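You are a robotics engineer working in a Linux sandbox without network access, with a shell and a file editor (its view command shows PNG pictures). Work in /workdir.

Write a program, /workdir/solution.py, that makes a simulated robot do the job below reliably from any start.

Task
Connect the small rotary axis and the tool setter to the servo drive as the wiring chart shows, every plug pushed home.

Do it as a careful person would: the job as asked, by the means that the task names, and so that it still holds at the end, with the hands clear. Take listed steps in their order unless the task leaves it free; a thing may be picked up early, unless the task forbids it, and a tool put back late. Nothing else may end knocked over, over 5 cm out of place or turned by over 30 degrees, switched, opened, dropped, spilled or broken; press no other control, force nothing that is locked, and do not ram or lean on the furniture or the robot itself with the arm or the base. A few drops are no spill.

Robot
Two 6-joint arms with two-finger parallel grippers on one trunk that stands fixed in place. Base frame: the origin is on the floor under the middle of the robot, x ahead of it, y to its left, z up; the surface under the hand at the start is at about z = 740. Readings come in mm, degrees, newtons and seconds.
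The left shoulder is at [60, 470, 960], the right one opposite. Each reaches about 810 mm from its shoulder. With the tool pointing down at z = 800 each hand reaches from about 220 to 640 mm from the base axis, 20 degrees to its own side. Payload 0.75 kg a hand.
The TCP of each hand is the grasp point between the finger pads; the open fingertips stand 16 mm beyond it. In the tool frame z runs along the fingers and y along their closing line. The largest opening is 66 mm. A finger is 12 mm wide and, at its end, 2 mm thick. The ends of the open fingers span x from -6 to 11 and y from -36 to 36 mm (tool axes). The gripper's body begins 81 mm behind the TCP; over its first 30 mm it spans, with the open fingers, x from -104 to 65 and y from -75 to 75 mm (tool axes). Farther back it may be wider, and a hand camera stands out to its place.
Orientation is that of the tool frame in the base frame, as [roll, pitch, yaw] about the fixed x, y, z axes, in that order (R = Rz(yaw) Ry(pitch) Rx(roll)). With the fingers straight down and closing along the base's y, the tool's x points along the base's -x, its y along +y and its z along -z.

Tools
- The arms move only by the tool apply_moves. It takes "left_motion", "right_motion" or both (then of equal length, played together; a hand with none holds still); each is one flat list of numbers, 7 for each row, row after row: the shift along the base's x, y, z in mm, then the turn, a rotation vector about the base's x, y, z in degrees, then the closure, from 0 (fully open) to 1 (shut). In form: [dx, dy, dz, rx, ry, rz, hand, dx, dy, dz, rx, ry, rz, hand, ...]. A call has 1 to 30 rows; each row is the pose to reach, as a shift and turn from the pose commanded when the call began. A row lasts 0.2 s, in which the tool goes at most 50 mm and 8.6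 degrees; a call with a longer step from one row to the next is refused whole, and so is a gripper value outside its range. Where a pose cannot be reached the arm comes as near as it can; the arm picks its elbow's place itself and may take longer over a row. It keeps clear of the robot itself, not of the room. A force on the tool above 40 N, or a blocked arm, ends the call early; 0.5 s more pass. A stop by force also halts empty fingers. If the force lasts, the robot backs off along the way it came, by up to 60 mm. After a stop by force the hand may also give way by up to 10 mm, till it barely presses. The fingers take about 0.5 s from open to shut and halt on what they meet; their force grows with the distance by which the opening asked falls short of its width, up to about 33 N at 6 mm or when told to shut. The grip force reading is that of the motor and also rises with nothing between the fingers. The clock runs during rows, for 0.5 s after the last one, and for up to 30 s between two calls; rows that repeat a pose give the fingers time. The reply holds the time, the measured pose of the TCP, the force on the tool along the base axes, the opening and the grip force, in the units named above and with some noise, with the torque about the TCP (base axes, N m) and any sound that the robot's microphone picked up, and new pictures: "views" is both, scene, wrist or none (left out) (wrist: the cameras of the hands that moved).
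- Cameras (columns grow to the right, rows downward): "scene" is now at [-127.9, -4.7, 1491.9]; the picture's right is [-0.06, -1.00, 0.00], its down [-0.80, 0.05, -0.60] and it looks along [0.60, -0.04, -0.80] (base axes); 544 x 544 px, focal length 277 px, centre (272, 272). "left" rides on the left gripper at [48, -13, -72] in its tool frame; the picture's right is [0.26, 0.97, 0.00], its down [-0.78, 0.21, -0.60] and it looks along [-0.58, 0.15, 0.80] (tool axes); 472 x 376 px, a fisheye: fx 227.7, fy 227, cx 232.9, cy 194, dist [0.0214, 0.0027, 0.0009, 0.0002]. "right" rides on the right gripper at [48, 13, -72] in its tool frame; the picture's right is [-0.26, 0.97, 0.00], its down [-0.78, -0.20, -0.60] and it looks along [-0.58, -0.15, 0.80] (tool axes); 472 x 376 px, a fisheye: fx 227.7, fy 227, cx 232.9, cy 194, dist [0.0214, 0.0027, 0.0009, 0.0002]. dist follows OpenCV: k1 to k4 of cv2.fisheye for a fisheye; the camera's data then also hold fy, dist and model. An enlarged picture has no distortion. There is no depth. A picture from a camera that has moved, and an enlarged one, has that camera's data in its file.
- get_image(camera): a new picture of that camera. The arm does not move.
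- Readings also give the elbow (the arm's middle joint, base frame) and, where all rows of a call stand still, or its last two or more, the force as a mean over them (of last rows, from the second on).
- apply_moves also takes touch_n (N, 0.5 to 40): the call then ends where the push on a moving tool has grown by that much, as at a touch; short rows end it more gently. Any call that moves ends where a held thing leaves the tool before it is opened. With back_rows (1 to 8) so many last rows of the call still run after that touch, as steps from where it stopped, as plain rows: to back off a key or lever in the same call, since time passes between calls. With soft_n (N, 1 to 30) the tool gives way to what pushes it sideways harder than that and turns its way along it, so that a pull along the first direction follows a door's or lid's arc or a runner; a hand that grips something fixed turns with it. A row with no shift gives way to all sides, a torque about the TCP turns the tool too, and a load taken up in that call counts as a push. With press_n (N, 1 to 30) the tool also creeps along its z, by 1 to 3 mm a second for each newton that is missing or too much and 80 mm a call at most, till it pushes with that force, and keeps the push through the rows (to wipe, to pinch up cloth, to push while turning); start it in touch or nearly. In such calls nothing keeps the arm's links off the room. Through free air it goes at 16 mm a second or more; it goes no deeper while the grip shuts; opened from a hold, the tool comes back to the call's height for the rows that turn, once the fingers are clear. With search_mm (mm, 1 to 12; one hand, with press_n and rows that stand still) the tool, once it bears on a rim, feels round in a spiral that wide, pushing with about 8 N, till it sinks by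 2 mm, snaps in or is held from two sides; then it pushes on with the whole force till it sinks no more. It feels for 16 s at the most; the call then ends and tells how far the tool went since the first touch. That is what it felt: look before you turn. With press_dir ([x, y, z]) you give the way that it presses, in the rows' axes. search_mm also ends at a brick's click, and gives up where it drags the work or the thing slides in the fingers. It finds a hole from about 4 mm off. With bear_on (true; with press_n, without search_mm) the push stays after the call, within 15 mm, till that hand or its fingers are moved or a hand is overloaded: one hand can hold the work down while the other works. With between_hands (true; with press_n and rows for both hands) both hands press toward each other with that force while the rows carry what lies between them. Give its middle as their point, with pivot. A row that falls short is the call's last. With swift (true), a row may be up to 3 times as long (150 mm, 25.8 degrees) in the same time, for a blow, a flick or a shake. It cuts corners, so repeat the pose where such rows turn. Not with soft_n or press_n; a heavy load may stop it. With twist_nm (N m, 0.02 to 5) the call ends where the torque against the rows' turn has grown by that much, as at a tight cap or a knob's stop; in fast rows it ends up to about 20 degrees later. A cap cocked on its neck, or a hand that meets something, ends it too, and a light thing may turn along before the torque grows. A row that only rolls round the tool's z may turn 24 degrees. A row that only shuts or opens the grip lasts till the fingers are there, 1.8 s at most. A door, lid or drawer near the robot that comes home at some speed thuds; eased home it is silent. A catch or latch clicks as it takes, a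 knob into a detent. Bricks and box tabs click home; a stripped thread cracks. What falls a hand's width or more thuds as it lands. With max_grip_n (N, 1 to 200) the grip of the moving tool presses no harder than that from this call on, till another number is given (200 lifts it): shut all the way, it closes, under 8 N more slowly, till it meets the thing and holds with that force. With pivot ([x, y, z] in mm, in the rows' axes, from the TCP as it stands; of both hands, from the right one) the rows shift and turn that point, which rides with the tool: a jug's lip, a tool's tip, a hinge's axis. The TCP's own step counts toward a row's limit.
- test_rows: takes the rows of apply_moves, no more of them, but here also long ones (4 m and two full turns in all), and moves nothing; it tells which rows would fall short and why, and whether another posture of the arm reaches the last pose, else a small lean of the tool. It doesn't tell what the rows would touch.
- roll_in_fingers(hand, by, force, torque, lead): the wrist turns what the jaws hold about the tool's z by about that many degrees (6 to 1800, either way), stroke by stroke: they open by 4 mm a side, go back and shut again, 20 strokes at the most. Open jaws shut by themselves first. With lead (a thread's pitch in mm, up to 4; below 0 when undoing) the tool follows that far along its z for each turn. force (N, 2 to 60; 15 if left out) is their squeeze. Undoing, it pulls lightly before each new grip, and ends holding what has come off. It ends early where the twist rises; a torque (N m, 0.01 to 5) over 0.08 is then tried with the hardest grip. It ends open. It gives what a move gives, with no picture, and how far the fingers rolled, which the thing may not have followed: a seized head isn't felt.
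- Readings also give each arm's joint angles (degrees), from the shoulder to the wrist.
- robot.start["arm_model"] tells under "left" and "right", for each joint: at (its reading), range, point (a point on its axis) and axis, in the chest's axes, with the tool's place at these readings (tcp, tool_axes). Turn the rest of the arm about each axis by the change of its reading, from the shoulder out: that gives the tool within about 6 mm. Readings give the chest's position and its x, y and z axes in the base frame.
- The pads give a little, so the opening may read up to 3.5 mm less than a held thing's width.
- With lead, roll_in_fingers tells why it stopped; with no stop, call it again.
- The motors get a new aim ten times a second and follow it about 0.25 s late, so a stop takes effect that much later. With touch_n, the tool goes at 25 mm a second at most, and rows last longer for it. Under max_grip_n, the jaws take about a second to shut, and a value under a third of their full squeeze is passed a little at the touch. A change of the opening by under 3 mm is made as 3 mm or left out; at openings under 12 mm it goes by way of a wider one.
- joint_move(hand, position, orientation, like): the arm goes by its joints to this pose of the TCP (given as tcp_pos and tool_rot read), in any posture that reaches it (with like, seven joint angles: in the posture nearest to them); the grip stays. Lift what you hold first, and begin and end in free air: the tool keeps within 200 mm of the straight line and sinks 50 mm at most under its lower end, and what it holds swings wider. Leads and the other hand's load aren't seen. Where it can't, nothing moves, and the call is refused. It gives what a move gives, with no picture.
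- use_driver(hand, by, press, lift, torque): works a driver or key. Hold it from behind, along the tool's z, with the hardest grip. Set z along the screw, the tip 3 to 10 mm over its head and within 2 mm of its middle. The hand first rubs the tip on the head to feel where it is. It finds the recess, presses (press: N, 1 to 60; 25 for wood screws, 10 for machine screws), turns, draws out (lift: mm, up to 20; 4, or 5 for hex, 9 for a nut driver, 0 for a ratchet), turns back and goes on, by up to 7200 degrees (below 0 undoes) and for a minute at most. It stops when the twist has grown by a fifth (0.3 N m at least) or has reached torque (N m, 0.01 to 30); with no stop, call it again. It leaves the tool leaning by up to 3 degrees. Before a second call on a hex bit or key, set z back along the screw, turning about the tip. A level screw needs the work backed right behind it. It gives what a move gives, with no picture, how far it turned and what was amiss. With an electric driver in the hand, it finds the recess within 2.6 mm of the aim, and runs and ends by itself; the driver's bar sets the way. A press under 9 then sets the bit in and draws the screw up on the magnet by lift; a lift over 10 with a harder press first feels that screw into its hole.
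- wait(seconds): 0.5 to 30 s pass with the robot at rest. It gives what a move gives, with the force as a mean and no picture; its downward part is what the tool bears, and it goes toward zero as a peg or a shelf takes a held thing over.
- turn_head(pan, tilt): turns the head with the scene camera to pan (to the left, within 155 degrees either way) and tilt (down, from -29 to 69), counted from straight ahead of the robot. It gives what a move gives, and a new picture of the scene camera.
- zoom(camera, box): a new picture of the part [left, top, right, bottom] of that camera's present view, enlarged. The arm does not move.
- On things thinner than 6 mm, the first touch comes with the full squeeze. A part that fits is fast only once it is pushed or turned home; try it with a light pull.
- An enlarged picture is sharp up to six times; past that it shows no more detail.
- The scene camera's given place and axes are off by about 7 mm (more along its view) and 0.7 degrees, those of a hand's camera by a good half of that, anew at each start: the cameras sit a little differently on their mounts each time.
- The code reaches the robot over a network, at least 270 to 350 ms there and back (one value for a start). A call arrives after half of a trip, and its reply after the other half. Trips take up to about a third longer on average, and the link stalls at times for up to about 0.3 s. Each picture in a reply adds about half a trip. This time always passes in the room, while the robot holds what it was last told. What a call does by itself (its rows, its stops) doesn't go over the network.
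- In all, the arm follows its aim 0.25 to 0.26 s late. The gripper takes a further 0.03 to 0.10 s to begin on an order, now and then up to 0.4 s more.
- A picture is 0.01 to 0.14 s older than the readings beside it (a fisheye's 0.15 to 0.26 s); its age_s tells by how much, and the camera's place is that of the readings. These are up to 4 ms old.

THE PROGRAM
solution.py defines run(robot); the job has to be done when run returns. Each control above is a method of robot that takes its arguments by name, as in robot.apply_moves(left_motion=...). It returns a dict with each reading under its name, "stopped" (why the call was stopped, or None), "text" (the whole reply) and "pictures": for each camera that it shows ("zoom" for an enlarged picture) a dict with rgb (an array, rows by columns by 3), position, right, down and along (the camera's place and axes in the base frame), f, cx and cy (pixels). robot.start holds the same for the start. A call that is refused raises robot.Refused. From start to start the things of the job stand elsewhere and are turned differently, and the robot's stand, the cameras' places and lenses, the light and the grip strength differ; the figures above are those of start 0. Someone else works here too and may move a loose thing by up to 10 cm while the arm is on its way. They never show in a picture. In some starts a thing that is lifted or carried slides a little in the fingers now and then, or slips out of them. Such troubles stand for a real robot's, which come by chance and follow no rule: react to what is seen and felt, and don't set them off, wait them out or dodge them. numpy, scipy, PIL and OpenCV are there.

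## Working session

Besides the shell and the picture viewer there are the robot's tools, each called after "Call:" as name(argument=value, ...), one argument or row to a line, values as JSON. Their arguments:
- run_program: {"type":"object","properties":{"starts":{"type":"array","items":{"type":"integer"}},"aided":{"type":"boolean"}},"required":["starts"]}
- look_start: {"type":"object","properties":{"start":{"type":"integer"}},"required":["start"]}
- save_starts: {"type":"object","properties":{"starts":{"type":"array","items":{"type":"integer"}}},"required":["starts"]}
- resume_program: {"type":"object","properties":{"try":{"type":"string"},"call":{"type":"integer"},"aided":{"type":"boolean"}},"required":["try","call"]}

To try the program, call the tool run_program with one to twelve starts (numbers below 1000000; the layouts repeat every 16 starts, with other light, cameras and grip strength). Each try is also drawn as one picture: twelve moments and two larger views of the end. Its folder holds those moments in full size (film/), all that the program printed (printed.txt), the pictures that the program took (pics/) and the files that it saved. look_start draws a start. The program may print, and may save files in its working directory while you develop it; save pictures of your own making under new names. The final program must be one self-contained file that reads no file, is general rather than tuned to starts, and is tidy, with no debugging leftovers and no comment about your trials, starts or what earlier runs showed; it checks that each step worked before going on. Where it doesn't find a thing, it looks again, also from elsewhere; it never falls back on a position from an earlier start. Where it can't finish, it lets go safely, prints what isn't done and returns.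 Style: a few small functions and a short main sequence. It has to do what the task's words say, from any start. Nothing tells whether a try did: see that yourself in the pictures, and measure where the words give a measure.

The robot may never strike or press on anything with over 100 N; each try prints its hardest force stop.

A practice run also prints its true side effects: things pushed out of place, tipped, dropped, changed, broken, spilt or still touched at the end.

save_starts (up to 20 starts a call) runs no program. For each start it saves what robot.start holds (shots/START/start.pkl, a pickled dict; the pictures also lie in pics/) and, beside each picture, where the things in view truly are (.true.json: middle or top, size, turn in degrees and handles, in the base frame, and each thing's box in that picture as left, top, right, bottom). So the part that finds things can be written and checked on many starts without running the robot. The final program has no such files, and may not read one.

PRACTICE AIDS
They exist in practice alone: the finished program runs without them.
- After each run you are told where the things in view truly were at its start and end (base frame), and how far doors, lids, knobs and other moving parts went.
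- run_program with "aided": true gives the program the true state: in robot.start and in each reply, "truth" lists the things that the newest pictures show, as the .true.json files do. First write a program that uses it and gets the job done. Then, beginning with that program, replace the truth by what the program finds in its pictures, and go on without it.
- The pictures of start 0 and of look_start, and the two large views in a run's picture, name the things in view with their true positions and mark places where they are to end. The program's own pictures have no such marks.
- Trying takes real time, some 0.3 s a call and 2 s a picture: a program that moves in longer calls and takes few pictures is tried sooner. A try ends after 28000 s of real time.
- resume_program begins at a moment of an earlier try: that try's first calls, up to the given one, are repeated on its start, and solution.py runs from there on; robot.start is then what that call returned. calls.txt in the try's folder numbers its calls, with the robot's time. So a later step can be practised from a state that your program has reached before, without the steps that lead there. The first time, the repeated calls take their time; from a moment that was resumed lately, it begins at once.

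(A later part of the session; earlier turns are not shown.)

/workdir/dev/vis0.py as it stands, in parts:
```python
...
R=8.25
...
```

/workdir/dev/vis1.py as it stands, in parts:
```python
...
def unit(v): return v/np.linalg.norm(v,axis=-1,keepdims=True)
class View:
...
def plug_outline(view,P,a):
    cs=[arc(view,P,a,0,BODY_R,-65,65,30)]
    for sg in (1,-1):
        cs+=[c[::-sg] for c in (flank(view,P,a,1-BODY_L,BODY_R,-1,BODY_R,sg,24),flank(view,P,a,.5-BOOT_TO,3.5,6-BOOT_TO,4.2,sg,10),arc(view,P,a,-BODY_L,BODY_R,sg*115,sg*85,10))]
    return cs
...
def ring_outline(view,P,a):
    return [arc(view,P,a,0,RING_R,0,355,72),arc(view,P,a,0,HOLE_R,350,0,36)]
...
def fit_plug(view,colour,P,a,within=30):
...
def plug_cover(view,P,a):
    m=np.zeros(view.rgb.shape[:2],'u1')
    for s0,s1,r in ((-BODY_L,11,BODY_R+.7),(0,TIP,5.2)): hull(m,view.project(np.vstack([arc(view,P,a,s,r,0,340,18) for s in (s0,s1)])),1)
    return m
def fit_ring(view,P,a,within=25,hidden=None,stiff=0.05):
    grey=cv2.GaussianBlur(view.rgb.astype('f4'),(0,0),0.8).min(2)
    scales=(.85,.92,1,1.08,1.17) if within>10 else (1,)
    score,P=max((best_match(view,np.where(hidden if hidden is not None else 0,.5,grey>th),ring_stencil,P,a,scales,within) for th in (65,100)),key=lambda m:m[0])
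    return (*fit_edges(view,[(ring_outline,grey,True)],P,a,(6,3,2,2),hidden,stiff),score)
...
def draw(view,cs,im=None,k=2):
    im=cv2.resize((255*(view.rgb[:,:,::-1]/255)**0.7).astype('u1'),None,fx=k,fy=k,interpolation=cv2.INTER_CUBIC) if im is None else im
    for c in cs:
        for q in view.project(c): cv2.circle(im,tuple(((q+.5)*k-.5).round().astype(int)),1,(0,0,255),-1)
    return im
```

```bash
cd /workdir; ls; ls dev runs; cat dev/lib0.py
```

```text
dev
pics
runs
shots
solution.py
start0
dev:
a.png
b.png
exp1.py
exp2.py
exp3.py
geo.py
lib0.py
m0.png
m1.png
mont.py
show.py
t1.py
t2.py
t3.py
t4.py
t5.py
t6.py
t7.py
t8.py
t9.py
vis0.py
vis1.py

runs:
002_start0
003_start0
003_start1
003_start10
003_start11
003_start2
003_start3
003_start4
003_start5
003_start6
003_start7
003_start8
003_start9
004_start12
004_start13
004_start14
004_start15
005_start0
006_start0
007_start0
008_start0
008_start3
009_start0
import numpy as np, pickle, cv2
from scipy.spatial.transform import Rotation as Rot
np.set_printoptions(precision=1,suppress=True,linewidth=200)
LOG=open('log.txt','w'); OUT={}
def log(*a): print(*a,file=LOG,flush=True)
def keep(k,v):
    OUT[k]=v; pickle.dump(OUT,open('out.pkl','wb'))
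def rot(ax,deg): return Rot.from_euler(ax,deg,degrees=True).as_matrix()
DOWN=np.diag([-1.,1,-1])
def grip_R(yaw,tilt,roll=0):
    return rot('z',yaw)@rot('x',roll)@rot('y',-tilt)@DOWN
def rv(R): return Rot.from_matrix(R).as_rotvec(degrees=True)
def vr(v): return Rot.from_rotvec(v,degrees=True).as_matrix()
class Hand:
    def __init__(s,robot,side):
        s.robot=robot; s.side=side; s.grip=0.; s.read(robot.start); s.cp=s.p.copy(); s.cR=s.R.copy()
    def read(s,r):
        s.r=r; s.p=np.array(r[s.side+'_tcp_pos']); s.R=rot('xyz',r[s.side+'_tool_rot']); s.f=np.array(r[s.side+'_ft_force']); s.gap=r[s.side+'_finger_gap']
    def rows(s,rows,**kw):
        r=s.robot.apply_moves(**{s.side+'_motion':[float(v) for row in rows for v in row]},**kw); s.read(r)
        s.cp=s.cp+rows[-1][:3]; s.cR=vr(rows[-1][3:6])@s.cR
        log(s.side,f"t{r['t']} p",s.p,'cmd-p',s.cp-s.p,'dR',rv(s.cR@s.R.T),'F',s.f,'gap',s.gap,r[s.side+'_gripper_force'],r['stopped'] or '',[l for l in r['text'].split('\n') if not l.startswith(('t:','left','right','chest','head'))])
        return r
    def by(s,d,w=(0,0,0),step=30,turn=7,hold=0,grip=None,**kw):
        d=np.array(d,float); w=np.array(w,float)
        if grip is not None: s.grip=grip
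        n=int(max(1,np.ceil(np.linalg.norm(d)/step),np.ceil(np.linalg.norm(w)/turn)))
        return s.rows([[*(d*min(i,n)/n),*(w*min(i,n)/n),s.grip] for i in range(1,n+1+hold)],**kw)
    def to(s,p,R,**kw): return s.by(np.array(p)-s.cp,rv(R@s.cR.T),**kw)
    def fix(s,p,R,**kw): return s.by(np.array(p)-s.p,rv(R@s.R.T),**kw)
    def zoom(s,box): return s.robot.zoom(camera=s.side,box=box)
```

```bash
cd /workdir; cat dev/vis1.py
```

```text
import numpy as np, cv2
from scipy.ndimage import map_coordinates
from scipy.optimize import least_squares
BODY_R,BODY_L,BOOT_FROM,BOOT_TO,TIP=8.5,23.7,25.7,37.7,23.0
RING_R,HOLE_R=11.1,4.8
TINT={'green':(-.3,1,-.7),'blue':(0,-1,1),'yellow':(.5,.5,-1),'orange':(1,-.6,-.4)}
def unit(v): return v/np.linalg.norm(v,axis=-1,keepdims=True)
class View:
    def __init__(s,p):
        s.rgb=p['rgb']; s.pos=np.array(p['position'],float)
        u,_,vt=np.linalg.svd(np.array([p['right'],p['down'],p['along']],float)); s.axes=u@vt
        s.f=p['f']; s.c=np.array([p['cx'],p['cy']],float)
    def project(s,P):
        q=(np.asarray(P)-s.pos)@s.axes.T
        return s.c+s.f*q[...,:2]/q[...,2:]
    def ray(s,px):
        q=(np.asarray(px,float)-s.c)/s.f
        return np.concatenate([q,np.ones(q.shape[:-1]+(1,))],-1)@s.axes
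    def on_level(s,px,z):
        d=s.ray(px); return s.pos+d*(z-s.pos[2])/d[...,2:]
    def depth(s,P): return (P-s.pos)@s.axes[2]
def sample(im,px):
    return cv2.remap(im,px[...,0].astype('f4'),px[...,1].astype('f4'),cv2.INTER_LINEAR,borderMode=cv2.BORDER_REPLICATE)
def colour_mask(rgb,colour):
    l=np.log(cv2.GaussianBlur(rgb,(0,0),0.7).astype('f4')+8); a,b=l[...,0]-l[...,1],l[...,2]-l[...,1]
    return {'green':(a<-0.22)&(b<-0.22),'blue':(a<-0.15)&(b>0.22),'yellow':(a>-0.15)&(a<0.28)&(b<-0.48),'orange':(a>=0.3)&(b<-0.3)}[colour].astype('u1')
def facing(view,P,a):
    t=view.pos-P; u=unit(t-(t@a)*a); return u,np.cross(a,u)
def arc(view,P,a,s,r,a0,a1,n):
    u,v=facing(view,P,a); t=np.radians(np.linspace(a0,a1,n))[:,None]
    return P+a*s+r*(u*np.cos(t)+v*np.sin(t))
def flank(view,P,a,s0,r0,s1,r1,sign,n):
    u,v=facing(view,P,a); t=view.pos-P; k=(r1-r0)/(s1-s0)
    c=np.clip((r0+k*(t@a-s0))/(t@u),-1,1); d=u*c+sign*v*np.sqrt(1-c*c)
    w=np.linspace(0,1,n)[:,None]
    return P+a*(s0+w*(s1-s0))+d*(r0+w*(r1-r0))
def plug_outline(view,P,a):
    cs=[arc(view,P,a,0,BODY_R,-65,65,30)]
    for sg in (1,-1):
        cs+=[c[::-sg] for c in (flank(view,P,a,1-BODY_L,BODY_R,-1,BODY_R,sg,24),flank(view,P,a,.5-BOOT_TO,3.5,6-BOOT_TO,4.2,sg,10),arc(view,P,a,-BODY_L,BODY_R,sg*115,sg*85,10))]
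    return cs
def plug_creases(view,P,a):
    return [arc(view,P,a,-BODY_L,BODY_R,-60,60,24),arc(view,P,a,-BOOT_FROM,6.5,-70,70,16),arc(view,P,a,-BOOT_TO,3.4,-80,80,12)]
def ring_outline(view,P,a):
    return [arc(view,P,a,0,RING_R,0,355,72),arc(view,P,a,0,HOLE_R,350,0,36)]
def normals(px):
    t=unit(np.gradient(px,axis=0)); return np.stack([t[:,1],-t[:,0]],1)
def snap(im,px,nrm,reach,signed):
    t=np.arange(-reach-1,reach+1.01,0.5); tan=nrm[:,::-1]*[-1,1]
    prof=sum(sample(im,px[:,None]+nrm[:,None]*t[:,None]+k*tan[:,None]) for k in (-2,0,2))/3
    g=prof[:,:-2]-prof[:,2:]; g=g if signed else abs(g); t=t[1:-1]
    i=np.clip((g*np.exp(-0.5*(t/reach)**2)).argmax(1),1,len(t)-2); j=np.arange(len(px))
    a,b,c=g[j,i-1],g[j,i],g[j,i+1]
    off=t[i]+0.25*np.clip((c-a)/np.maximum(2*b-a-c,1e-6),-2,2)
    return px+nrm*off[:,None],np.clip(b/3,0,1)*((px>2)&(px<im.shape[0]-3)).all(1)
def nudged(x,P0,a0):
    u=unit(np.cross(a0,[0.01,0.02,1])); v=np.cross(a0,u)
    return P0+x[:3],unit(a0+np.radians(x[3])*u+np.radians(x[4])*v)
def fit_edges(view,layers,P,a,reaches,hidden=None,stiff=0.05):
    x=np.zeros(5); prior=np.array([.05,.05,.05,stiff,stiff])
    for reach in reaches:
        found=[]
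        for curves,im,signed in layers:
            pcs=[view.project(c) for c in curves(view,*nudged(x,P,a))]; nrm=np.vstack([normals(c) for c in pcs])
            found.append((nrm,*snap(im,np.vstack(pcs),nrm,reach,signed)))
        nrm,tgt,w=(np.concatenate(k) for k in zip(*found))
        shown=np.ones(len(w),bool) if hidden is None else sample(hidden,tgt[None])[0]==0
        w=w*shown
        def miss(x): return ((view.project(np.vstack([c for l in layers for c in l[0](view,*nudged(x,P,a))]))-tgt)*nrm).sum(1)
        x=least_squares(lambda x:np.r_[w*miss(x),x*prior],x,loss='cauchy',f_scale=reach/4,max_nfev=8).x
    return (*nudged(x,P,a),np.mean((abs(miss(x))<0.7)&(w>0.5)))
def hull(im,px,value): cv2.fillConvexPoly(im,cv2.convexHull(np.round(px).astype('i4')),value)
def plug_stencil(view,P,a,paint):
    for grow,val in ((3,-1),(0,1)):
        paint(np.vstack([arc(view,P,a,s,BODY_R+grow,0,340,18) for s in (grow,-BODY_L)]),val)
    paint(np.vstack([arc(view,P,a,s,r,0,340,18) for s,r in ((-BOOT_FROM,5),(-BOOT_TO,3.4))]),1)
def ring_stencil(view,P,a,paint):
    for r,val in ((RING_R+3,-1),(RING_R,1),(HOLE_R,-3)): paint(arc(view,P,a,0,r,0,350,36),val)
def best_match(view,mask,stencil,P,a,scales,within):
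    small=cv2.resize(mask.astype('f4')*2-1,None,fx=.5,fy=.5,interpolation=cv2.INTER_AREA); best=(-1,P)
    for k in scales:
        Q=view.pos+k*(P-view.pos); c=view.project(Q); h=int(min(22*view.f/view.depth(Q),200)); t=np.zeros((2*h+1,2*h+1),'f4')
        stencil(view,Q,a,lambda pts,val:hull(t,(view.project(pts)-c)/2+h,val))
        score=cv2.matchTemplate(cv2.copyMakeBorder(small,h,h,h,h,cv2.BORDER_CONSTANT,value=0),t,cv2.TM_CCORR)/abs(t).sum()
        px=np.indices(score.shape)[::-1].transpose(1,2,0)*2+0.5
        score[np.linalg.norm(px-c,axis=2)>within*view.f/view.depth(Q)]=-1
        i=np.unravel_index(score.argmax(),score.shape)
        if score[i]>best[0]: best=(score[i],view.pos+view.ray(px[i])*view.depth(Q))
    return best
def fit_plug(view,colour,P,a,within=30):
    mask=colour_mask(view.rgb,colour)
    score,P=best_match(view,mask,plug_stencil,P,a,(.8,.87,.94,1,1.07,1.15),within)
    sdf=(cv2.distanceTransform(1-mask,cv2.DIST_L2,5)-cv2.distanceTransform(mask,cv2.DIST_L2,5)).astype(float)
    def res(x): return np.r_[map_coordinates(sdf,view.project(np.vstack(plug_outline(view,*nudged(x,P,a)))).T[::-1],order=1,mode='nearest'),x*0.2]
    P,a=nudged(least_squares(res,np.zeros(5),loss='cauchy',f_scale=3,max_nfev=20).x,P,a)
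    im=cv2.GaussianBlur(view.rgb.astype('f4'),(0,0),0.8); tint=im@np.array(TINT[colour],'f4')
    P,a,_=fit_edges(view,[(plug_outline,tint,True)],P,a,(8,4))
    return (*fit_edges(view,[(plug_outline,tint,True),(plug_creases,im.max(2),False)],P,a,(4,2,2)),score)
def plug_cover(view,P,a):
    m=np.zeros(view.rgb.shape[:2],'u1')
    for s0,s1,r in ((-BODY_L,11,BODY_R+.7),(0,TIP,5.2)): hull(m,view.project(np.vstack([arc(view,P,a,s,r,0,340,18) for s in (s0,s1)])),1)
    return m
def fit_ring(view,P,a,within=25,hidden=None,stiff=0.05):
    grey=cv2.GaussianBlur(view.rgb.astype('f4'),(0,0),0.8).min(2)
    scales=(.85,.92,1,1.08,1.17) if within>10 else (1,)
    score,P=max((best_match(view,np.where(hidden if hidden is not None else 0,.5,grey>th),ring_stencil,P,a,scales,within) for th in (65,100)),key=lambda m:m[0])
    return (*fit_edges(view,[(ring_outline,grey,True)],P,a,(6,3,2,2),hidden,stiff),score)
def finger_offset(view,p,R,gap):
    g=cv2.GaussianBlur(view.rgb,(0,0),0.8).max(2); tips=np.array([p+R@[8,sg*gap/2,16] for sg in (-1,1)]); found=[]
    for tip,sg in zip(tips,(-1,1)):
        c=view.project(tip); out=unit(c-view.project(tip+R@[-4,sg*2,-3]))
        px=np.indices(g.shape)[::-1].transpose(1,2,0); near=np.linalg.norm(px-c,axis=2)<16*view.f/view.depth(tip)
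        dark=cv2.morphologyEx((g<np.mean(np.percentile(g[near],[3,75]))).astype('u1'),cv2.MORPH_OPEN,np.ones((3,3),'u1'))
        _,lab=cv2.connectedComponents(dark*near); pts=px[lab==np.bincount(lab[lab>0]).argmax()]
        found.append(pts[(pts@out).argmax()])
    fit=least_squares(lambda d:(view.project(tips+R@d)-found).ravel(),np.zeros(3))
    return fit.x,abs(fit.fun).max(),found
def draw(view,cs,im=None,k=2):
    im=cv2.resize((255*(view.rgb[:,:,::-1]/255)**0.7).astype('u1'),None,fx=k,fy=k,interpolation=cv2.INTER_CUBIC) if im is None else im
    for c in cs:
        for q in view.project(c): cv2.circle(im,tuple(((q+.5)*k-.5).round().astype(int)),1,(0,0,255),-1)
    return im
```

```bash
cd /workdir; cat dev/exp1.py; echo ------; cat dev/exp3.py; echo -----; cat dev/show.py; cat runs/009_start0/calls.txt | cut -c1-200
```

```text
PAD=np.array([3.3,0,8.5])
def between(a,b):
    c=np.cross(a,b); return vr(np.degrees(unit(c+1e-12)*np.arctan2(np.linalg.norm(c),a@b)))
def look(H,key,box=[130,70,330,270]):
    z=H.zoom(box); keep(key,z); v=View(z['pictures']['zoom']); v.pos=v.pos-H.R@H.off; return v
def calib(H,y):
    H.off=np.zeros(3); H.to([400,y,1050],grip_R(0,70))
    v=look(H,'cal'+H.side,[110,40,370,300]); H.off,e,f=finger_offset(v,H.p,H.R,H.gap); log('off',H.off,e,f)
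def pick(H,colour,C,yaw,tilt):
    R=grip_R(yaw,tilt); a=rot('z',yaw)[:,0]; P=C+a*7
    H.to(C+[0,0,100],R,grip=0.45); H.fix(C+[0,0,45]-a*15,R)
    v=look(H,'hover',[110,10,350,250]); P,a,q,sc=fit_plug(v,colour,P,a); log('lying',P,a,q,sc)
    R=between(H.R[:,1],unit(H.R[:,1]-(H.R[:,1]@a)*a))@H.R
    G=P-a*9-R@PAD
    H.fix(G+[0,0,12],R)
    H.fix(G+[0,0,-12],R,step=4,touch_n=4)
    v=look(H,'down'); P,a,q,sc=fit_plug(v,colour,P,a); log('down',H.R.T@(P-a*9-H.p),q,sc)
    H.by([0,0,0],grip=1)
    H.by([0,0,60])
    return H.R.T@a
def run(robot):
    L=Hand(robot,'left'); H=Hand(robot,'right')
    L.to([280,470,1080],DOWN); calib(H,-350)
    at=pick(H,'green',np.array([352,-325,748.]),-87,15)
    S=np.array([492,-318,788.]); Pt=PAD+at*9; n=np.array([1.,0,0])
    R=grip_R(0,15)
    H.fix(S+[-95,0,25],R)
    H.fix(S-[TIP+35,0,-8]-R@Pt,R)
    for i,d in enumerate((24,17,10,4,1)):
        v=look(H,f'al{i}')
        P,a,q,sc=fit_plug(v,'green',H.p+H.R@Pt,H.R@at); Pt=H.R.T@(P-H.p); at=H.R.T@a
        S1,n1,q2,sc2=fit_ring(v,S,n,25 if i==0 else 8,plug_cover(v,P,a),.05 if i<2 else 3)
        if q2>0.25: S,n=S1,n1
        tip=P+a*TIP; E=between(n,np.array([1.,0,0]))
        log('plug',Pt-9*at,np.degrees(np.arcsin(at[1:])),f'{q:.2f} ring',S1,np.degrees(n1[1:]),f'{q2:.2f} tip-S',E@(tip-S),'ang',np.degrees(E@a)[1:])
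        Rm=between(a,n)
        H.by(E@(S-d*n-(H.p+Rm@(tip-H.p))),rv(Rm),step=5)
    for i in range(12):
        if i%2==0:
            v=look(H,f'in{i}')
            P,a,q,sc=fit_plug(v,'green',H.p+H.R@Pt,H.R@at); S1,n1,q2,sc2=fit_ring(v,S,n,5,plug_cover(v,P,a),3)
            log('tip-S',E@(P+a*TIP-S),'ang',np.degrees(E@a)[1:],H.R.T@(P-9*a-H.p),'ring',S1-S,f'{q2:.2f}')
        H.by([3,0,0]); log('   rot',rv(H.R@R.T))
        if H.f[0]<-28 or 'click' in H.r['text']: break
    v=look(H,'in')
    P,a,q,sc=fit_plug(v,'green',H.p+H.R@Pt,H.R@at); log('tip-S',E@(P+a*TIP-S),'ang',np.degrees(E@a)[1:],H.R.T@(P-9*a-H.p))
    H.by([-5,0,0])
    H.by([0,0,0],grip=0.5)
    v=look(H,'open')
    H.by([-20,0,40])
    v=look(H,'up',[110,10,350,250])
------
def report(H,key,st):
    v=look(H,key)
    P,a,q,sc=fit_plug(v,'green',H.p+H.R@st['Pt'],H.R@st['at']); S1,n1,q2,sc2=fit_ring(v,st['S'],st['n'],5,plug_cover(v,P,a),3)
    E=between(st['n'],np.array([1.,0,0]))
    log('   tip-ring',E@(P+a*TIP-S1),'ang',np.degrees(E@a)[1:],'inhand',H.R.T@(P-9*a-H.p),np.degrees(np.arcsin((H.R.T@a)[1:])),'ring',S1-st['S'],f'{q2:.2f}')
def run(robot):
    H=Hand(robot,'right'); H.grip=1; H.off=np.array([8,.9,-11.7])
    at=unit(np.array([-np.cos(.281),-.016,np.sin(.281)]))
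    st=dict(S=np.array([503.1,-320.1,787.7]),n=unit(np.array([1,-.08,.002])),at=at,Pt=np.array([.6,-.8,11.5])+9*at)
    p0,R0=H.p.copy(),H.R.copy()
    for i in range(16):
        d=p0-H.p; d[0]=3
        H.by(d,rv(R0@H.R.T)); log('   rot',rv(H.R@R0.T))
        if i%3==2: report(H,f'in{i}',st)
        if H.f[0]<-32 or 'click' in H.r['text']: break
    report(H,'in',st)
    H.by([-8,0,0])
    H.by([0,0,0],grip=0.5)
    v=look(H,'open')
    H.by([-20,0,40])
    v=look(H,'up',[110,10,350,250])
-----
import pickle,cv2,numpy as np,sys
o=pickle.load(open(sys.argv[1]+'/out.pkl','rb'))
cols=int(sys.argv[2]); keys=sys.argv[3:] or list(o)
ims=[]
for k in keys:
    k,_,c=k.partition(':')
    for cam,p in o[k]['pictures'].items():
        if c and c!=cam: continue
        im=p['rgb'][:,:,::-1].copy(); s=376/im.shape[0]; im=cv2.resize(im,None,fx=s,fy=s,interpolation=cv2.INTER_AREA)
        t=np.zeros((376,472,3),np.uint8); w=min(472,im.shape[1]); t[:,:w]=im[:,:w]
        cv2.putText(t,k+':'+cam,(5,18),0,0.6,(0,0,255),2); ims.append(t)
while len(ims)%cols: ims.append(np.zeros_like(ims[0]))
cv2.imwrite('dev/a.png',np.vstack([np.hstack(ims[i:i+cols]) for i in range(0,len(ims),cols)]))
1 3.3 s apply_moves
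2 6.3 s apply_moves
3 6.7 s zoom
4 10.8 s apply_moves
5 12.2 s apply_moves
6 12.5 s zoom
7 14.0 s apply_moves
8 15.7 s apply_moves
9 16.0 s zoom
10 17.5 s apply_moves
11 18.7 s apply_moves
12 22.3 s apply_moves
13 23.6 s apply_moves
14 23.9 s zoom
15 26.1 s apply_moves
16 26.4 s zoom
17 27.9 s apply_moves
18 28.2 s zoom
19 29.8 s apply_moves
20 30.1 s zoom
21 31.7 s apply_moves
22 32.0 s zoom
23 33.4 s apply_moves
24 33.7 s zoom
25 35.1 s apply_moves
26 36.2 s apply_moves
27 36.5 s zoom
28 37.9 s apply_moves
29 38.9 s apply_moves
30 39.2 s zoom
31 40.5 s apply_moves
32 41.5 s apply_moves
33 41.8 s zoom
34 43.2 s apply_moves
35 44.2 s apply_moves
36 44.6 s zoom
37 46.0 s apply_moves
38 46.3 s zoom
39 47.6 s apply_moves
40 48.8 s apply_moves
41 49.1 s zoom
42 50.5 s apply_moves
43 50.8 s zoom
```

Call:
resume_program(
  try="009_start0",
  call=23,
  aided=true,
)

```text
start 0: the program ran to its end; ended at 54 s after 22 calls; force stops 0; side effects: none; picture: runs/010_start0/film.png
truly, at the start (base frame, mm): orange lead middle [417.0, -2.0, 744.0]; orange plug middle [360.0, 233.0, 748.0], turned 15.0 degrees; orange plug middle [477.0, -235.0, 748.0], turned 8.0 degrees; green lead middle [337.0, -83.0, 743.0]; green plug middle [323.0, 159.0, 748.0], turned 3.0 degrees; green plug middle [352.0, -325.0, 748.0], turned 3.0 degrees; blue lead middle [453.0, -103.0, 743.0]; blue plug middle [460.0, 137.0, 748.0], turned 3.0 degrees; blue plug middle [447.0, -343.0, 748.0], turned 2.0 degrees; yellow lead middle [455.0, 131.0, 744.0]; yellow plug middle [471.0, -29.0, 751.0], turned 66.0 degrees
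truly, at the end (base frame, mm): orange lead middle [417.0, -2.0, 744.0]; orange plug middle [360.0, 233.0, 748.0], turned 15.0 degrees; orange plug middle [477.0, -235.0, 748.0], turned 8.0 degrees; green lead middle [350.0, -148.0, 750.0]; green plug middle [290.0, 85.0, 749.0], turned -2.0 degrees; green plug middle [487.0, -314.0, 787.0], turned 102.0 degrees; blue lead middle [453.0, -103.0, 743.0]; blue plug middle [460.0, 137.0, 748.0], turned 3.0 degrees; blue plug middle [447.0, -343.0, 748.0], turned 2.0 degrees; yellow lead middle [455.0, 131.0, 744.0]; yellow plug middle [471.0, -29.0, 751.0], turned 66.0 degrees; wiring chart middle [715.0, -112.0, 873.0], turned -90.0 degrees; stepped top jaw middle [343.0, 445.0, 760.0], turned 3.0 degrees; master jaw middle [335.0, 530.0, 759.0], turned -6.0 degrees; stepped top jaw middle [428.0, 445.0, 760.0], turned -4.0 degrees; master jaw middle [420.0, 530.0, 759.0], turned 7.0 degrees
```

```bash
cd /workdir; cat runs/010_start0/log.txt; tail -32 runs/009_start0/log.txt; python3 dev/show.py runs/010_start0 4
```

```text
right t34.4 p [ 470.6 -317.1  798.1] cmd-p [0.  0.2 0.5] dR [0.3 0.3 0.1] F [-3.8 -1.3  1. ] gap 15.4 32.6  []
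   rot [-0.3 -0.3 -0.1]
right t35.5 p [ 472.  -316.8  798. ] cmd-p [1.6 0.1 1.1] dR [0.4 0.2 0.2] F [-5.3 -2.5  2. ] gap 15.4 33.0  []
   rot [-0.1  0.1 -0.1]
right t36.5 p [ 473.5 -316.5  798. ] cmd-p [ 3.1 -0.3  1.7] dR [ 0.6 -0.3  0.3] F [-8.  -2.   2.1] gap 15.4 33.2  []
   rot [-0.2  0.5 -0.1]
   tip-ring [2.1 0.6 0.3] ang [-0.2 -0.9] inhand [ 0.4 -0.8 11.4] [-0.9 16.4] ring [ 2.8 -0.2 -1.6] 0.36
right t38.1 p [ 475.3 -316.8  798.2] cmd-p [ 4.3 -0.4  2.1] dR [ 0.6 -0.7 -0. ] F [-8.  -1.7  3.2] gap 15.4 33.7  []
   rot [-0.1  0.4  0.3]
right t39.2 p [ 476.3 -316.5  798.1] cmd-p [ 6.3 -0.8  2.6] dR [ 0.6 -1.   0.1] F [-12.4  -0.7   5.8] gap 15.4 33.3  []
   rot [ 0.   0.3 -0.1]
right t40.2 p [ 477.7 -316.3  797.6] cmd-p [ 7.9 -1.4  3.6] dR [ 0.6 -1.3  0.2] F [-17.6  -4.    6.4] gap 15.4 33.4  []
   rot [ 0.   0.3 -0.1]
   tip-ring [5.4 0.7 0.7] ang [-0.3 -0.2] inhand [ 0.6 -1.1 11.4] [-0.9 15.8] ring [ 3.6 -0.2 -2. ] 0.36
right t41.8 p [ 478.1 -316.5  797.5] cmd-p [10.5 -1.8  4.7] dR [ 0.5 -1.7 -0. ] F [-18.8  -2.7   6.5] gap 15.4 33.1  []
   rot [0.  0.4 0.2]
right t43.1 p [ 481.9 -316.7  797.3] cmd-p [ 9.7 -2.   6. ] dR [ 0.6 -1.8 -0.3] F [-17.7  -1.2   4.7] gap 15.4 33.4  ['heard: snap']
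   rot [-0.1  0.   0.3]
right t44.1 p [ 482.  -316.5  797.2] cmd-p [12.6 -2.4  7.4] dR [ 0.7 -1.9 -0.2] F [-23.6  -4.5   7.8] gap 15.4 32.6  []
   rot [-0.1  0.1 -0. ]
   tip-ring [9.2 0.8 1. ] ang [-0.2  0.4] inhand [ 0.6 -1.2 11.3] [-0.9 15.5] ring [ 4.  -0.2 -2.4] 0.30
right t45.7 p [ 482.3 -316.3  797.4] cmd-p [15.3 -3.   8.6] dR [ 0.9 -2.6 -0.1] F [-26.5  -3.9   7.5] gap 15.4 33.2  []
   rot [-0.1  0.7 -0.2]
right t46.8 p [ 482.4 -316.4  797.3] cmd-p [18.2 -3.5  9.9] dR [ 1.  -3.3  0.1] F [-30.7  -3.    9.5] gap 15.4 33.0  []
   rot [-0.1  0.7 -0.2]
right t47.8 p [ 482.6 -316.5  797.2] cmd-p [21.  -3.9 11.3] dR [ 1.1 -4.   0.2] F [-33.4  -3.2   9.3] gap 15.4 33.1  []
   rot [-0.1  0.7 -0.2]
   tip-ring [8.6 1.  1.4] ang [-0.1  0.2] inhand [ 1.  -0.9 11.2] [-0.7 15.1] ring [ 4.7 -0.2 -2.9] 0.28
   tip-ring [9.  0.9 1.1] ang [-0.2  0.2] inhand [ 1.  -0.9 11.3] [-0.7 15.1] ring [ 4.4 -0.1 -2.7] 0.28
right t50.0 p [ 483.2 -316.9  795.5] cmd-p [12.4 -3.5 13. ] dR [ 0.9 -3.3  0.2] F [-20.5  -2.2  13.8] gap 15.4 32.8  []
right t51.3 p [ 491.5 -321.7  797.6] cmd-p [ 4.1  1.3 10.9] dR [ 1.  -1.3 -0.1] F [-0.7  0.  -1.3] gap 33.3 0.0  []
right t53.0 p [ 477.8 -322.1  835.3] cmd-p [-2.2  1.7 13.2] dR [ 0.8 -0.9  0.3] F [ 3.5  2.  -1.7] gap 33.3 0.1  []
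right t29.8 p [ 456.8 -315.8  798.7] cmd-p [ -0.2  -6.4 -23.6] dR [-1.4 -0.7 -0.9] F [-2.2 -1.3  0.7] gap 15.4 32.6  []
plug [ 0.4 -0.8 11.3] [-0.9 16.2] 0.69 ring [ 502.4 -320.6  788.1] [-4.6  0. ] 0.69 tip-S [-11.    0.6  -0.4] ang [-0.  -0.1]
right t31.7 p [ 464.1 -316.7  799.5] cmd-p [ -0.5  -6.1 -24.1] dR [-1.4 -0.8 -0.8] F [-2.5 -1.1  0.8] gap 15.4 33.3  []
plug [ 0.6 -0.7 11.7] [-0.9 16.1] 0.72 ring [ 503.  -319.9  787.7] [-4.6  0.1] 0.49 tip-S [-4.4 -0.4  0.3] ang [-0.1 -0.1]
right t33.4 p [ 467.6 -316.8  798.8] cmd-p [ -0.7  -5.7 -23.8] dR [-1.4 -0.9 -0.7] F [-3.4 -1.  -0.1] gap 15.4 33.1  []
tip-S [-1.  -0.5 -0.3] ang [-0.1 -0.1] [ 0.7 -1.  11.5] ring [ 0.2 -0.3  0. ] 0.46
right t35.1 p [ 470.3 -317.1  798. ] cmd-p [ -0.4  -5.4 -23. ] dR [-1.1 -0.6 -0.8] F [-2.7 -0.4 -0.1] gap 15.4 33.0  []
   rot [ 0.9 -1.4 -3.8]
right t36.2 p [ 472.1 -316.6  797.6] cmd-p [  0.8  -5.9 -22.6] dR [-1.  -0.9 -0.7] F [-5.7 -1.8  1.6] gap 15.4 33.0  []
   rot [ 0.8 -1.2 -3.9]
tip-S [ 3.6  0.4 -1.1] ang [-0.1 -0.1] [ 0.5 -0.5 11.3] ring [ 2.8 -0.4 -1.5] 0.39
right t37.9 p [ 473.7 -316.4  797.5] cmd-p [  2.2  -6.1 -22.5] dR [-1.  -1.1 -0.5] F [-9.3 -2.8  2.5] gap 15.4 33.4  []
   rot [ 0.8 -1.  -4.1]
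right t38.9 p [ 475.9 -316.5  797.8] cmd-p [  3.   -6.  -22.8] dR [-1.  -1.1 -0.5] F [-9.9 -3.2  5.5] gap 15.4 32.9  []
   rot [ 0.8 -1.  -4.1]
tip-S [ 6.9  0.8 -1.2] ang [-0.3 -0.4] [ 0.9 -0.5 11.3] ring [ 2.9 -0.1 -1.8] 0.36
right t40.5 p [ 477.  -316.4  797.2] cmd-p [  4.9  -6.1 -22.2] dR [-1.  -1.4 -0.4] F [-14.2  -3.6   6.3] gap 15.4 32.7  []
   rot [ 0.7 -0.7 -4.2]
right t41.5 p [ 477.8 -316.2  795.6] cmd-p [  7.1  -6.3 -20.6] dR [-0.8 -1.9 -0.4] F [-17.1  -4.7   8.3] gap 15.4 32.8  []
   rot [ 0.6 -0.2 -4.1]
tip-S [ 8.5  0.6 -1.2] ang [-0.4  2.6] [ 0.8 -1.  10.7] ring [ 2.6 -0.1 -1.6] 0.38
right t43.2 p [ 478.2 -316.2  794.4] cmd-p [  9.7  -6.3 -19.4] dR [-0.6 -2.3 -0.4] F [-22.   -5.6   9.6] gap 15.4 32.6  []
   rot [ 0.4  0.2 -4.2]
right t44.2 p [ 478.9 -315.8  793.6] cmd-p [ 12.   -6.7 -18.6] dR [-0.6 -2.7 -0.4] F [-26.6  -5.8  11.2] gap 15.4 32.7  []
   rot [ 0.3  0.6 -4.2]
tip-S [ 8.9  0.6 -1.2] ang [-0.8  5.9] [ 1.2 -1.2 10.4] ring [ 0.9  0.5 -0.9] 0.36
right t46.0 p [ 479.4 -315.9  792.8] cmd-p [ 14.5  -6.6 -17.8] dR [-0.5 -3.1 -0.2] F [-30.9  -7.7  14.1] gap 15.4 33.3  []
   rot [ 0.2  1.  -4.3]
tip-S [ 9.3  0.6 -1. ] ang [-0.9  7.1] [ 1.  -1.  10.1]
right t47.6 p [ 479.8 -316.   792.3] cmd-p [  9.1  -6.5 -17.3] dR [-0.5 -3.1 -0.1] F [-22.2  -3.1  17.6] gap 15.4 32.4  []
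right t48.8 p [ 486.9 -317.5  794.1] cmd-p [  2.   -5.  -19.1] dR [-0.9 -1.5 -0.6] F [-2.1 -0.6  0.2] gap 33.3 0.1  []
right t50.5 p [ 471.7 -318.4  825.5] cmd-p [ -2.8  -4.1 -10.5] dR [-0.6 -1.8 -0.4] F [ 3.1  0.7 -1.7] gap 33.3 0.1  []
```

View /workdir/dev/a.png

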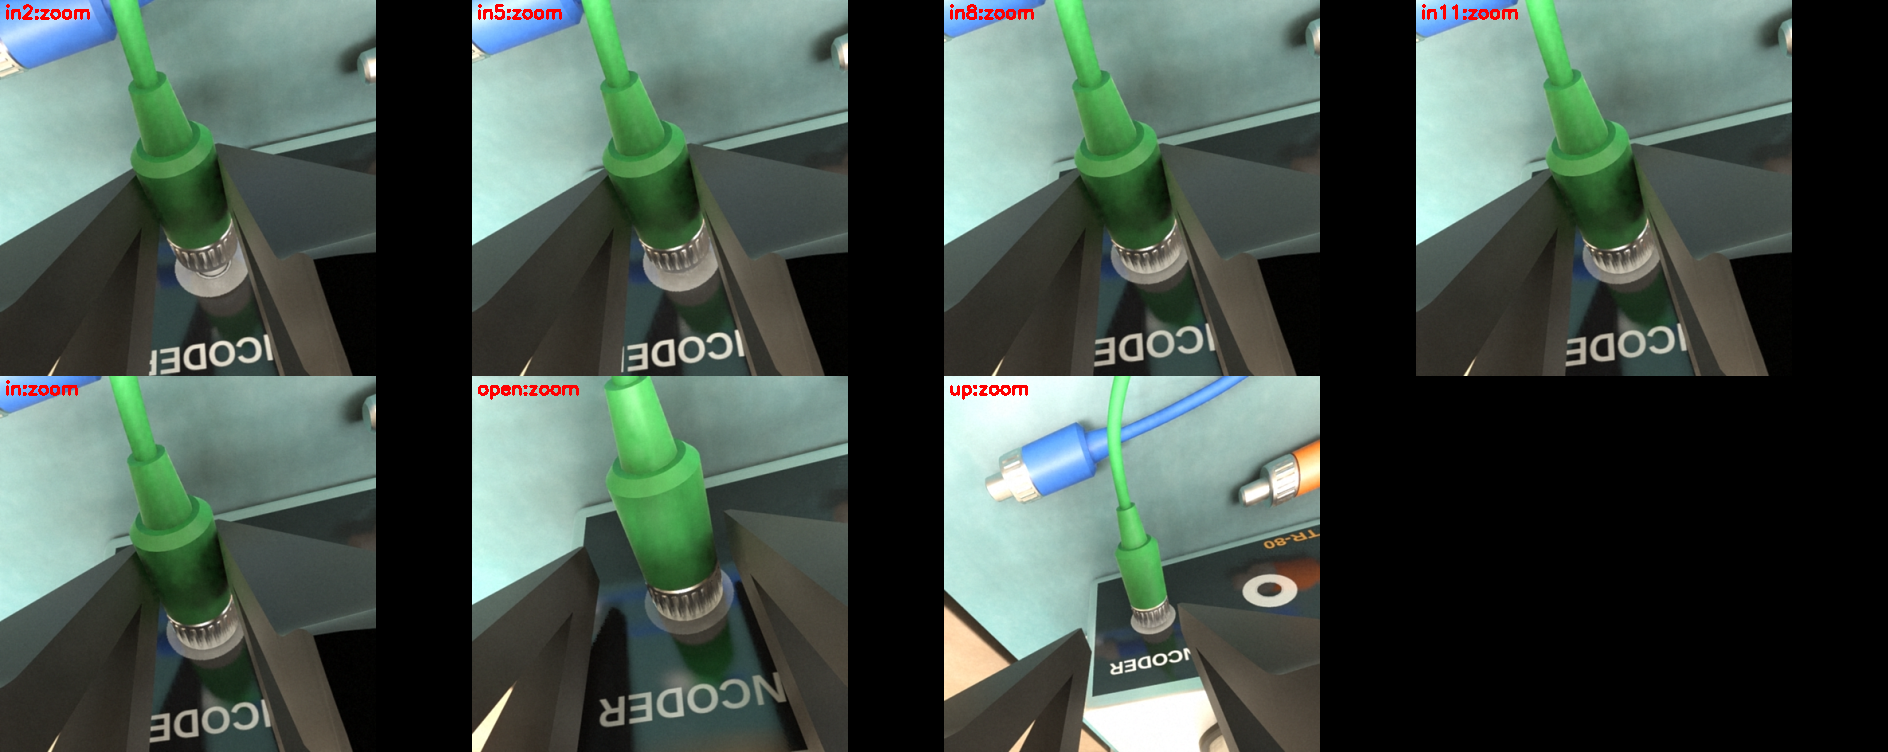

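```bash
cd /workdir; cat > dev/t10.py <<'E'
import sys,pickle; sys.path.insert(0,'dev')
from vis1 import *
from scipy.spatial.transform import Rotation as Rot
np.set_printoptions(precision=1,suppress=True,linewidth=200)
o=pickle.load(open('runs/010_start0/out.pkl','rb'))
ims=[]
for k in ('open','up'):
    r=o[k]; R=Rot.from_euler('xyz',r['right_tool_rot'],degrees=True).as_matrix(); v=View(r['pictures']['zoom']); v.pos=v.pos-R@np.array([8,.9,-11.7])
    n=unit(np.array([1,-.08,.002])); S=np.array([503.1,-320.1,787.7])
    P,a,q,sc=fit_plug(v,'green',S-11*n,n)
    S1,n1,q2,_=fit_ring(v,S,n,9,plug_cover(v,P,a),3)
    print(k,P,np.degrees(a[1:]),q,S1,np.degrees(n1[1:]),q2)
    cs=plug_outline(v,P,a)+ring_outline(v,S1,n1)
    if k=='up':
        S2,n2,q2,_=fit_ring(v,S+[4,54,0],n,25); print(S2,np.degrees(n2[1:]),q2); cs+=ring_outline(v,S2,n2)
    ims.append(draw(v,cs))
    print([t for t in r.get('truth',[]) if 'green plug' in t.get('name','')])
cv2.imwrite('dev/a.png',np.hstack(ims))
E
python3 dev/t10.py
```

```text
Traceback (most recent call last):
  File "/workdir/dev/t10.py", line 8, in <module>
    r=o[k]; R=Rot.from_euler('xyz',r['right_tool_rot'],degrees=True).as_matrix(); v=View(r['pictures']['zoom']); v.pos=v.pos-R@np.array([8,.9,-11.7])
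                                   ~^^^^^^^^^^^^^^^^^^
KeyError: 'right_tool_rot'
```

View /workdir/dev/a.png

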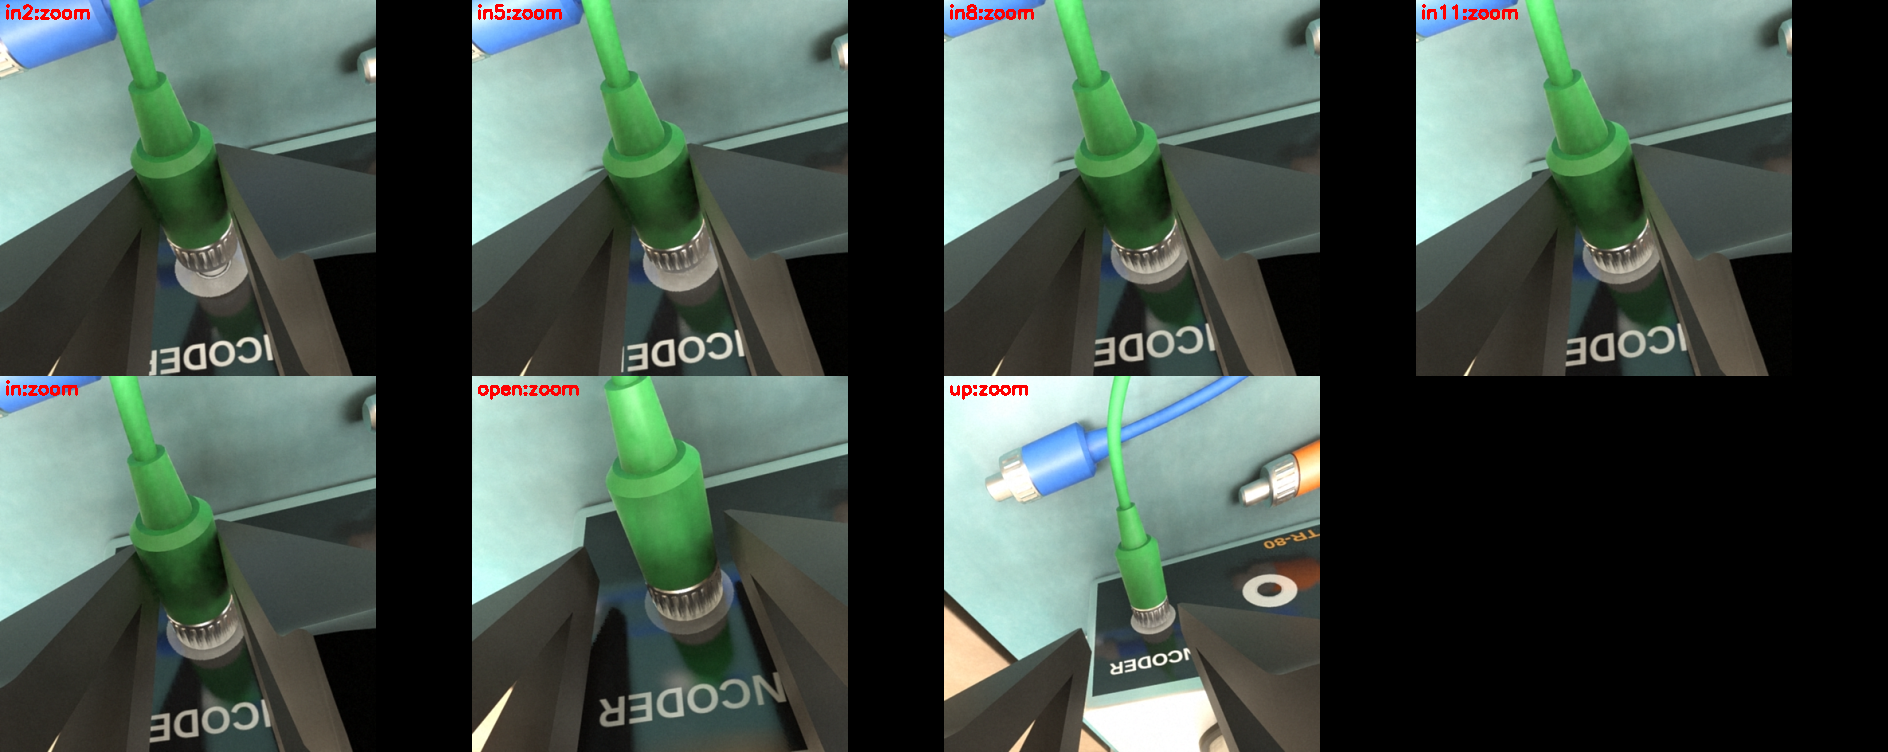

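```bash
cd /workdir; sed -i "s/R=Rot.from_euler('xyz',r\['right_tool_rot'\],degrees=True).as_matrix()/R=Rot.from_euler('yz',[-15,-4],degrees=True).as_matrix()@np.diag([-1.,1,-1])/" dev/t10.py; python3 dev/t10.py
```

```text
open [ 492.1 -317.8  785.9] [-4.9  2.1] 0.7764705882352941 [ 502.8 -318.7  787.5] [-4.5  0.1] 0.37037037037037035
[{'name': 'green plug', 'centre': [290.0, 85.0, 749.0], 'size': [17.0, 17.0, 57.0], 'yaw': -2.0, 'tilt': 90, 'foot_top_z': [737.0, 760.0]}, {'name': 'green plug', 'centre': [487.0, -314.0, 787.0], 'size': [17.0, 17.0, 57.0], 'yaw': 102.0, 'tilt': 94, 'foot_top_z': [774.0, 799.0]}]
up [ 492.3 -316.5  784.6] [-4.5  2.4] 0.8647058823529412 [ 501.8 -317.4  787.8] [-4.5  0.1] 0.3425925925925926
[ 505.9 -263.5  789.7] [-3.9 -0.3] 0.9722222222222222
[{'name': 'green plug', 'centre': [290.0, 85.0, 749.0], 'size': [17.0, 17.0, 57.0], 'yaw': -2.0, 'tilt': 90, 'foot_top_z': [737.0, 760.0]}, {'name': 'green plug', 'centre': [487.0, -314.0, 787.0], 'size': [17.0, 17.0, 57.0], 'yaw': 102.0, 'tilt': 94, 'foot_top_z': [774.0, 799.0]}]
```

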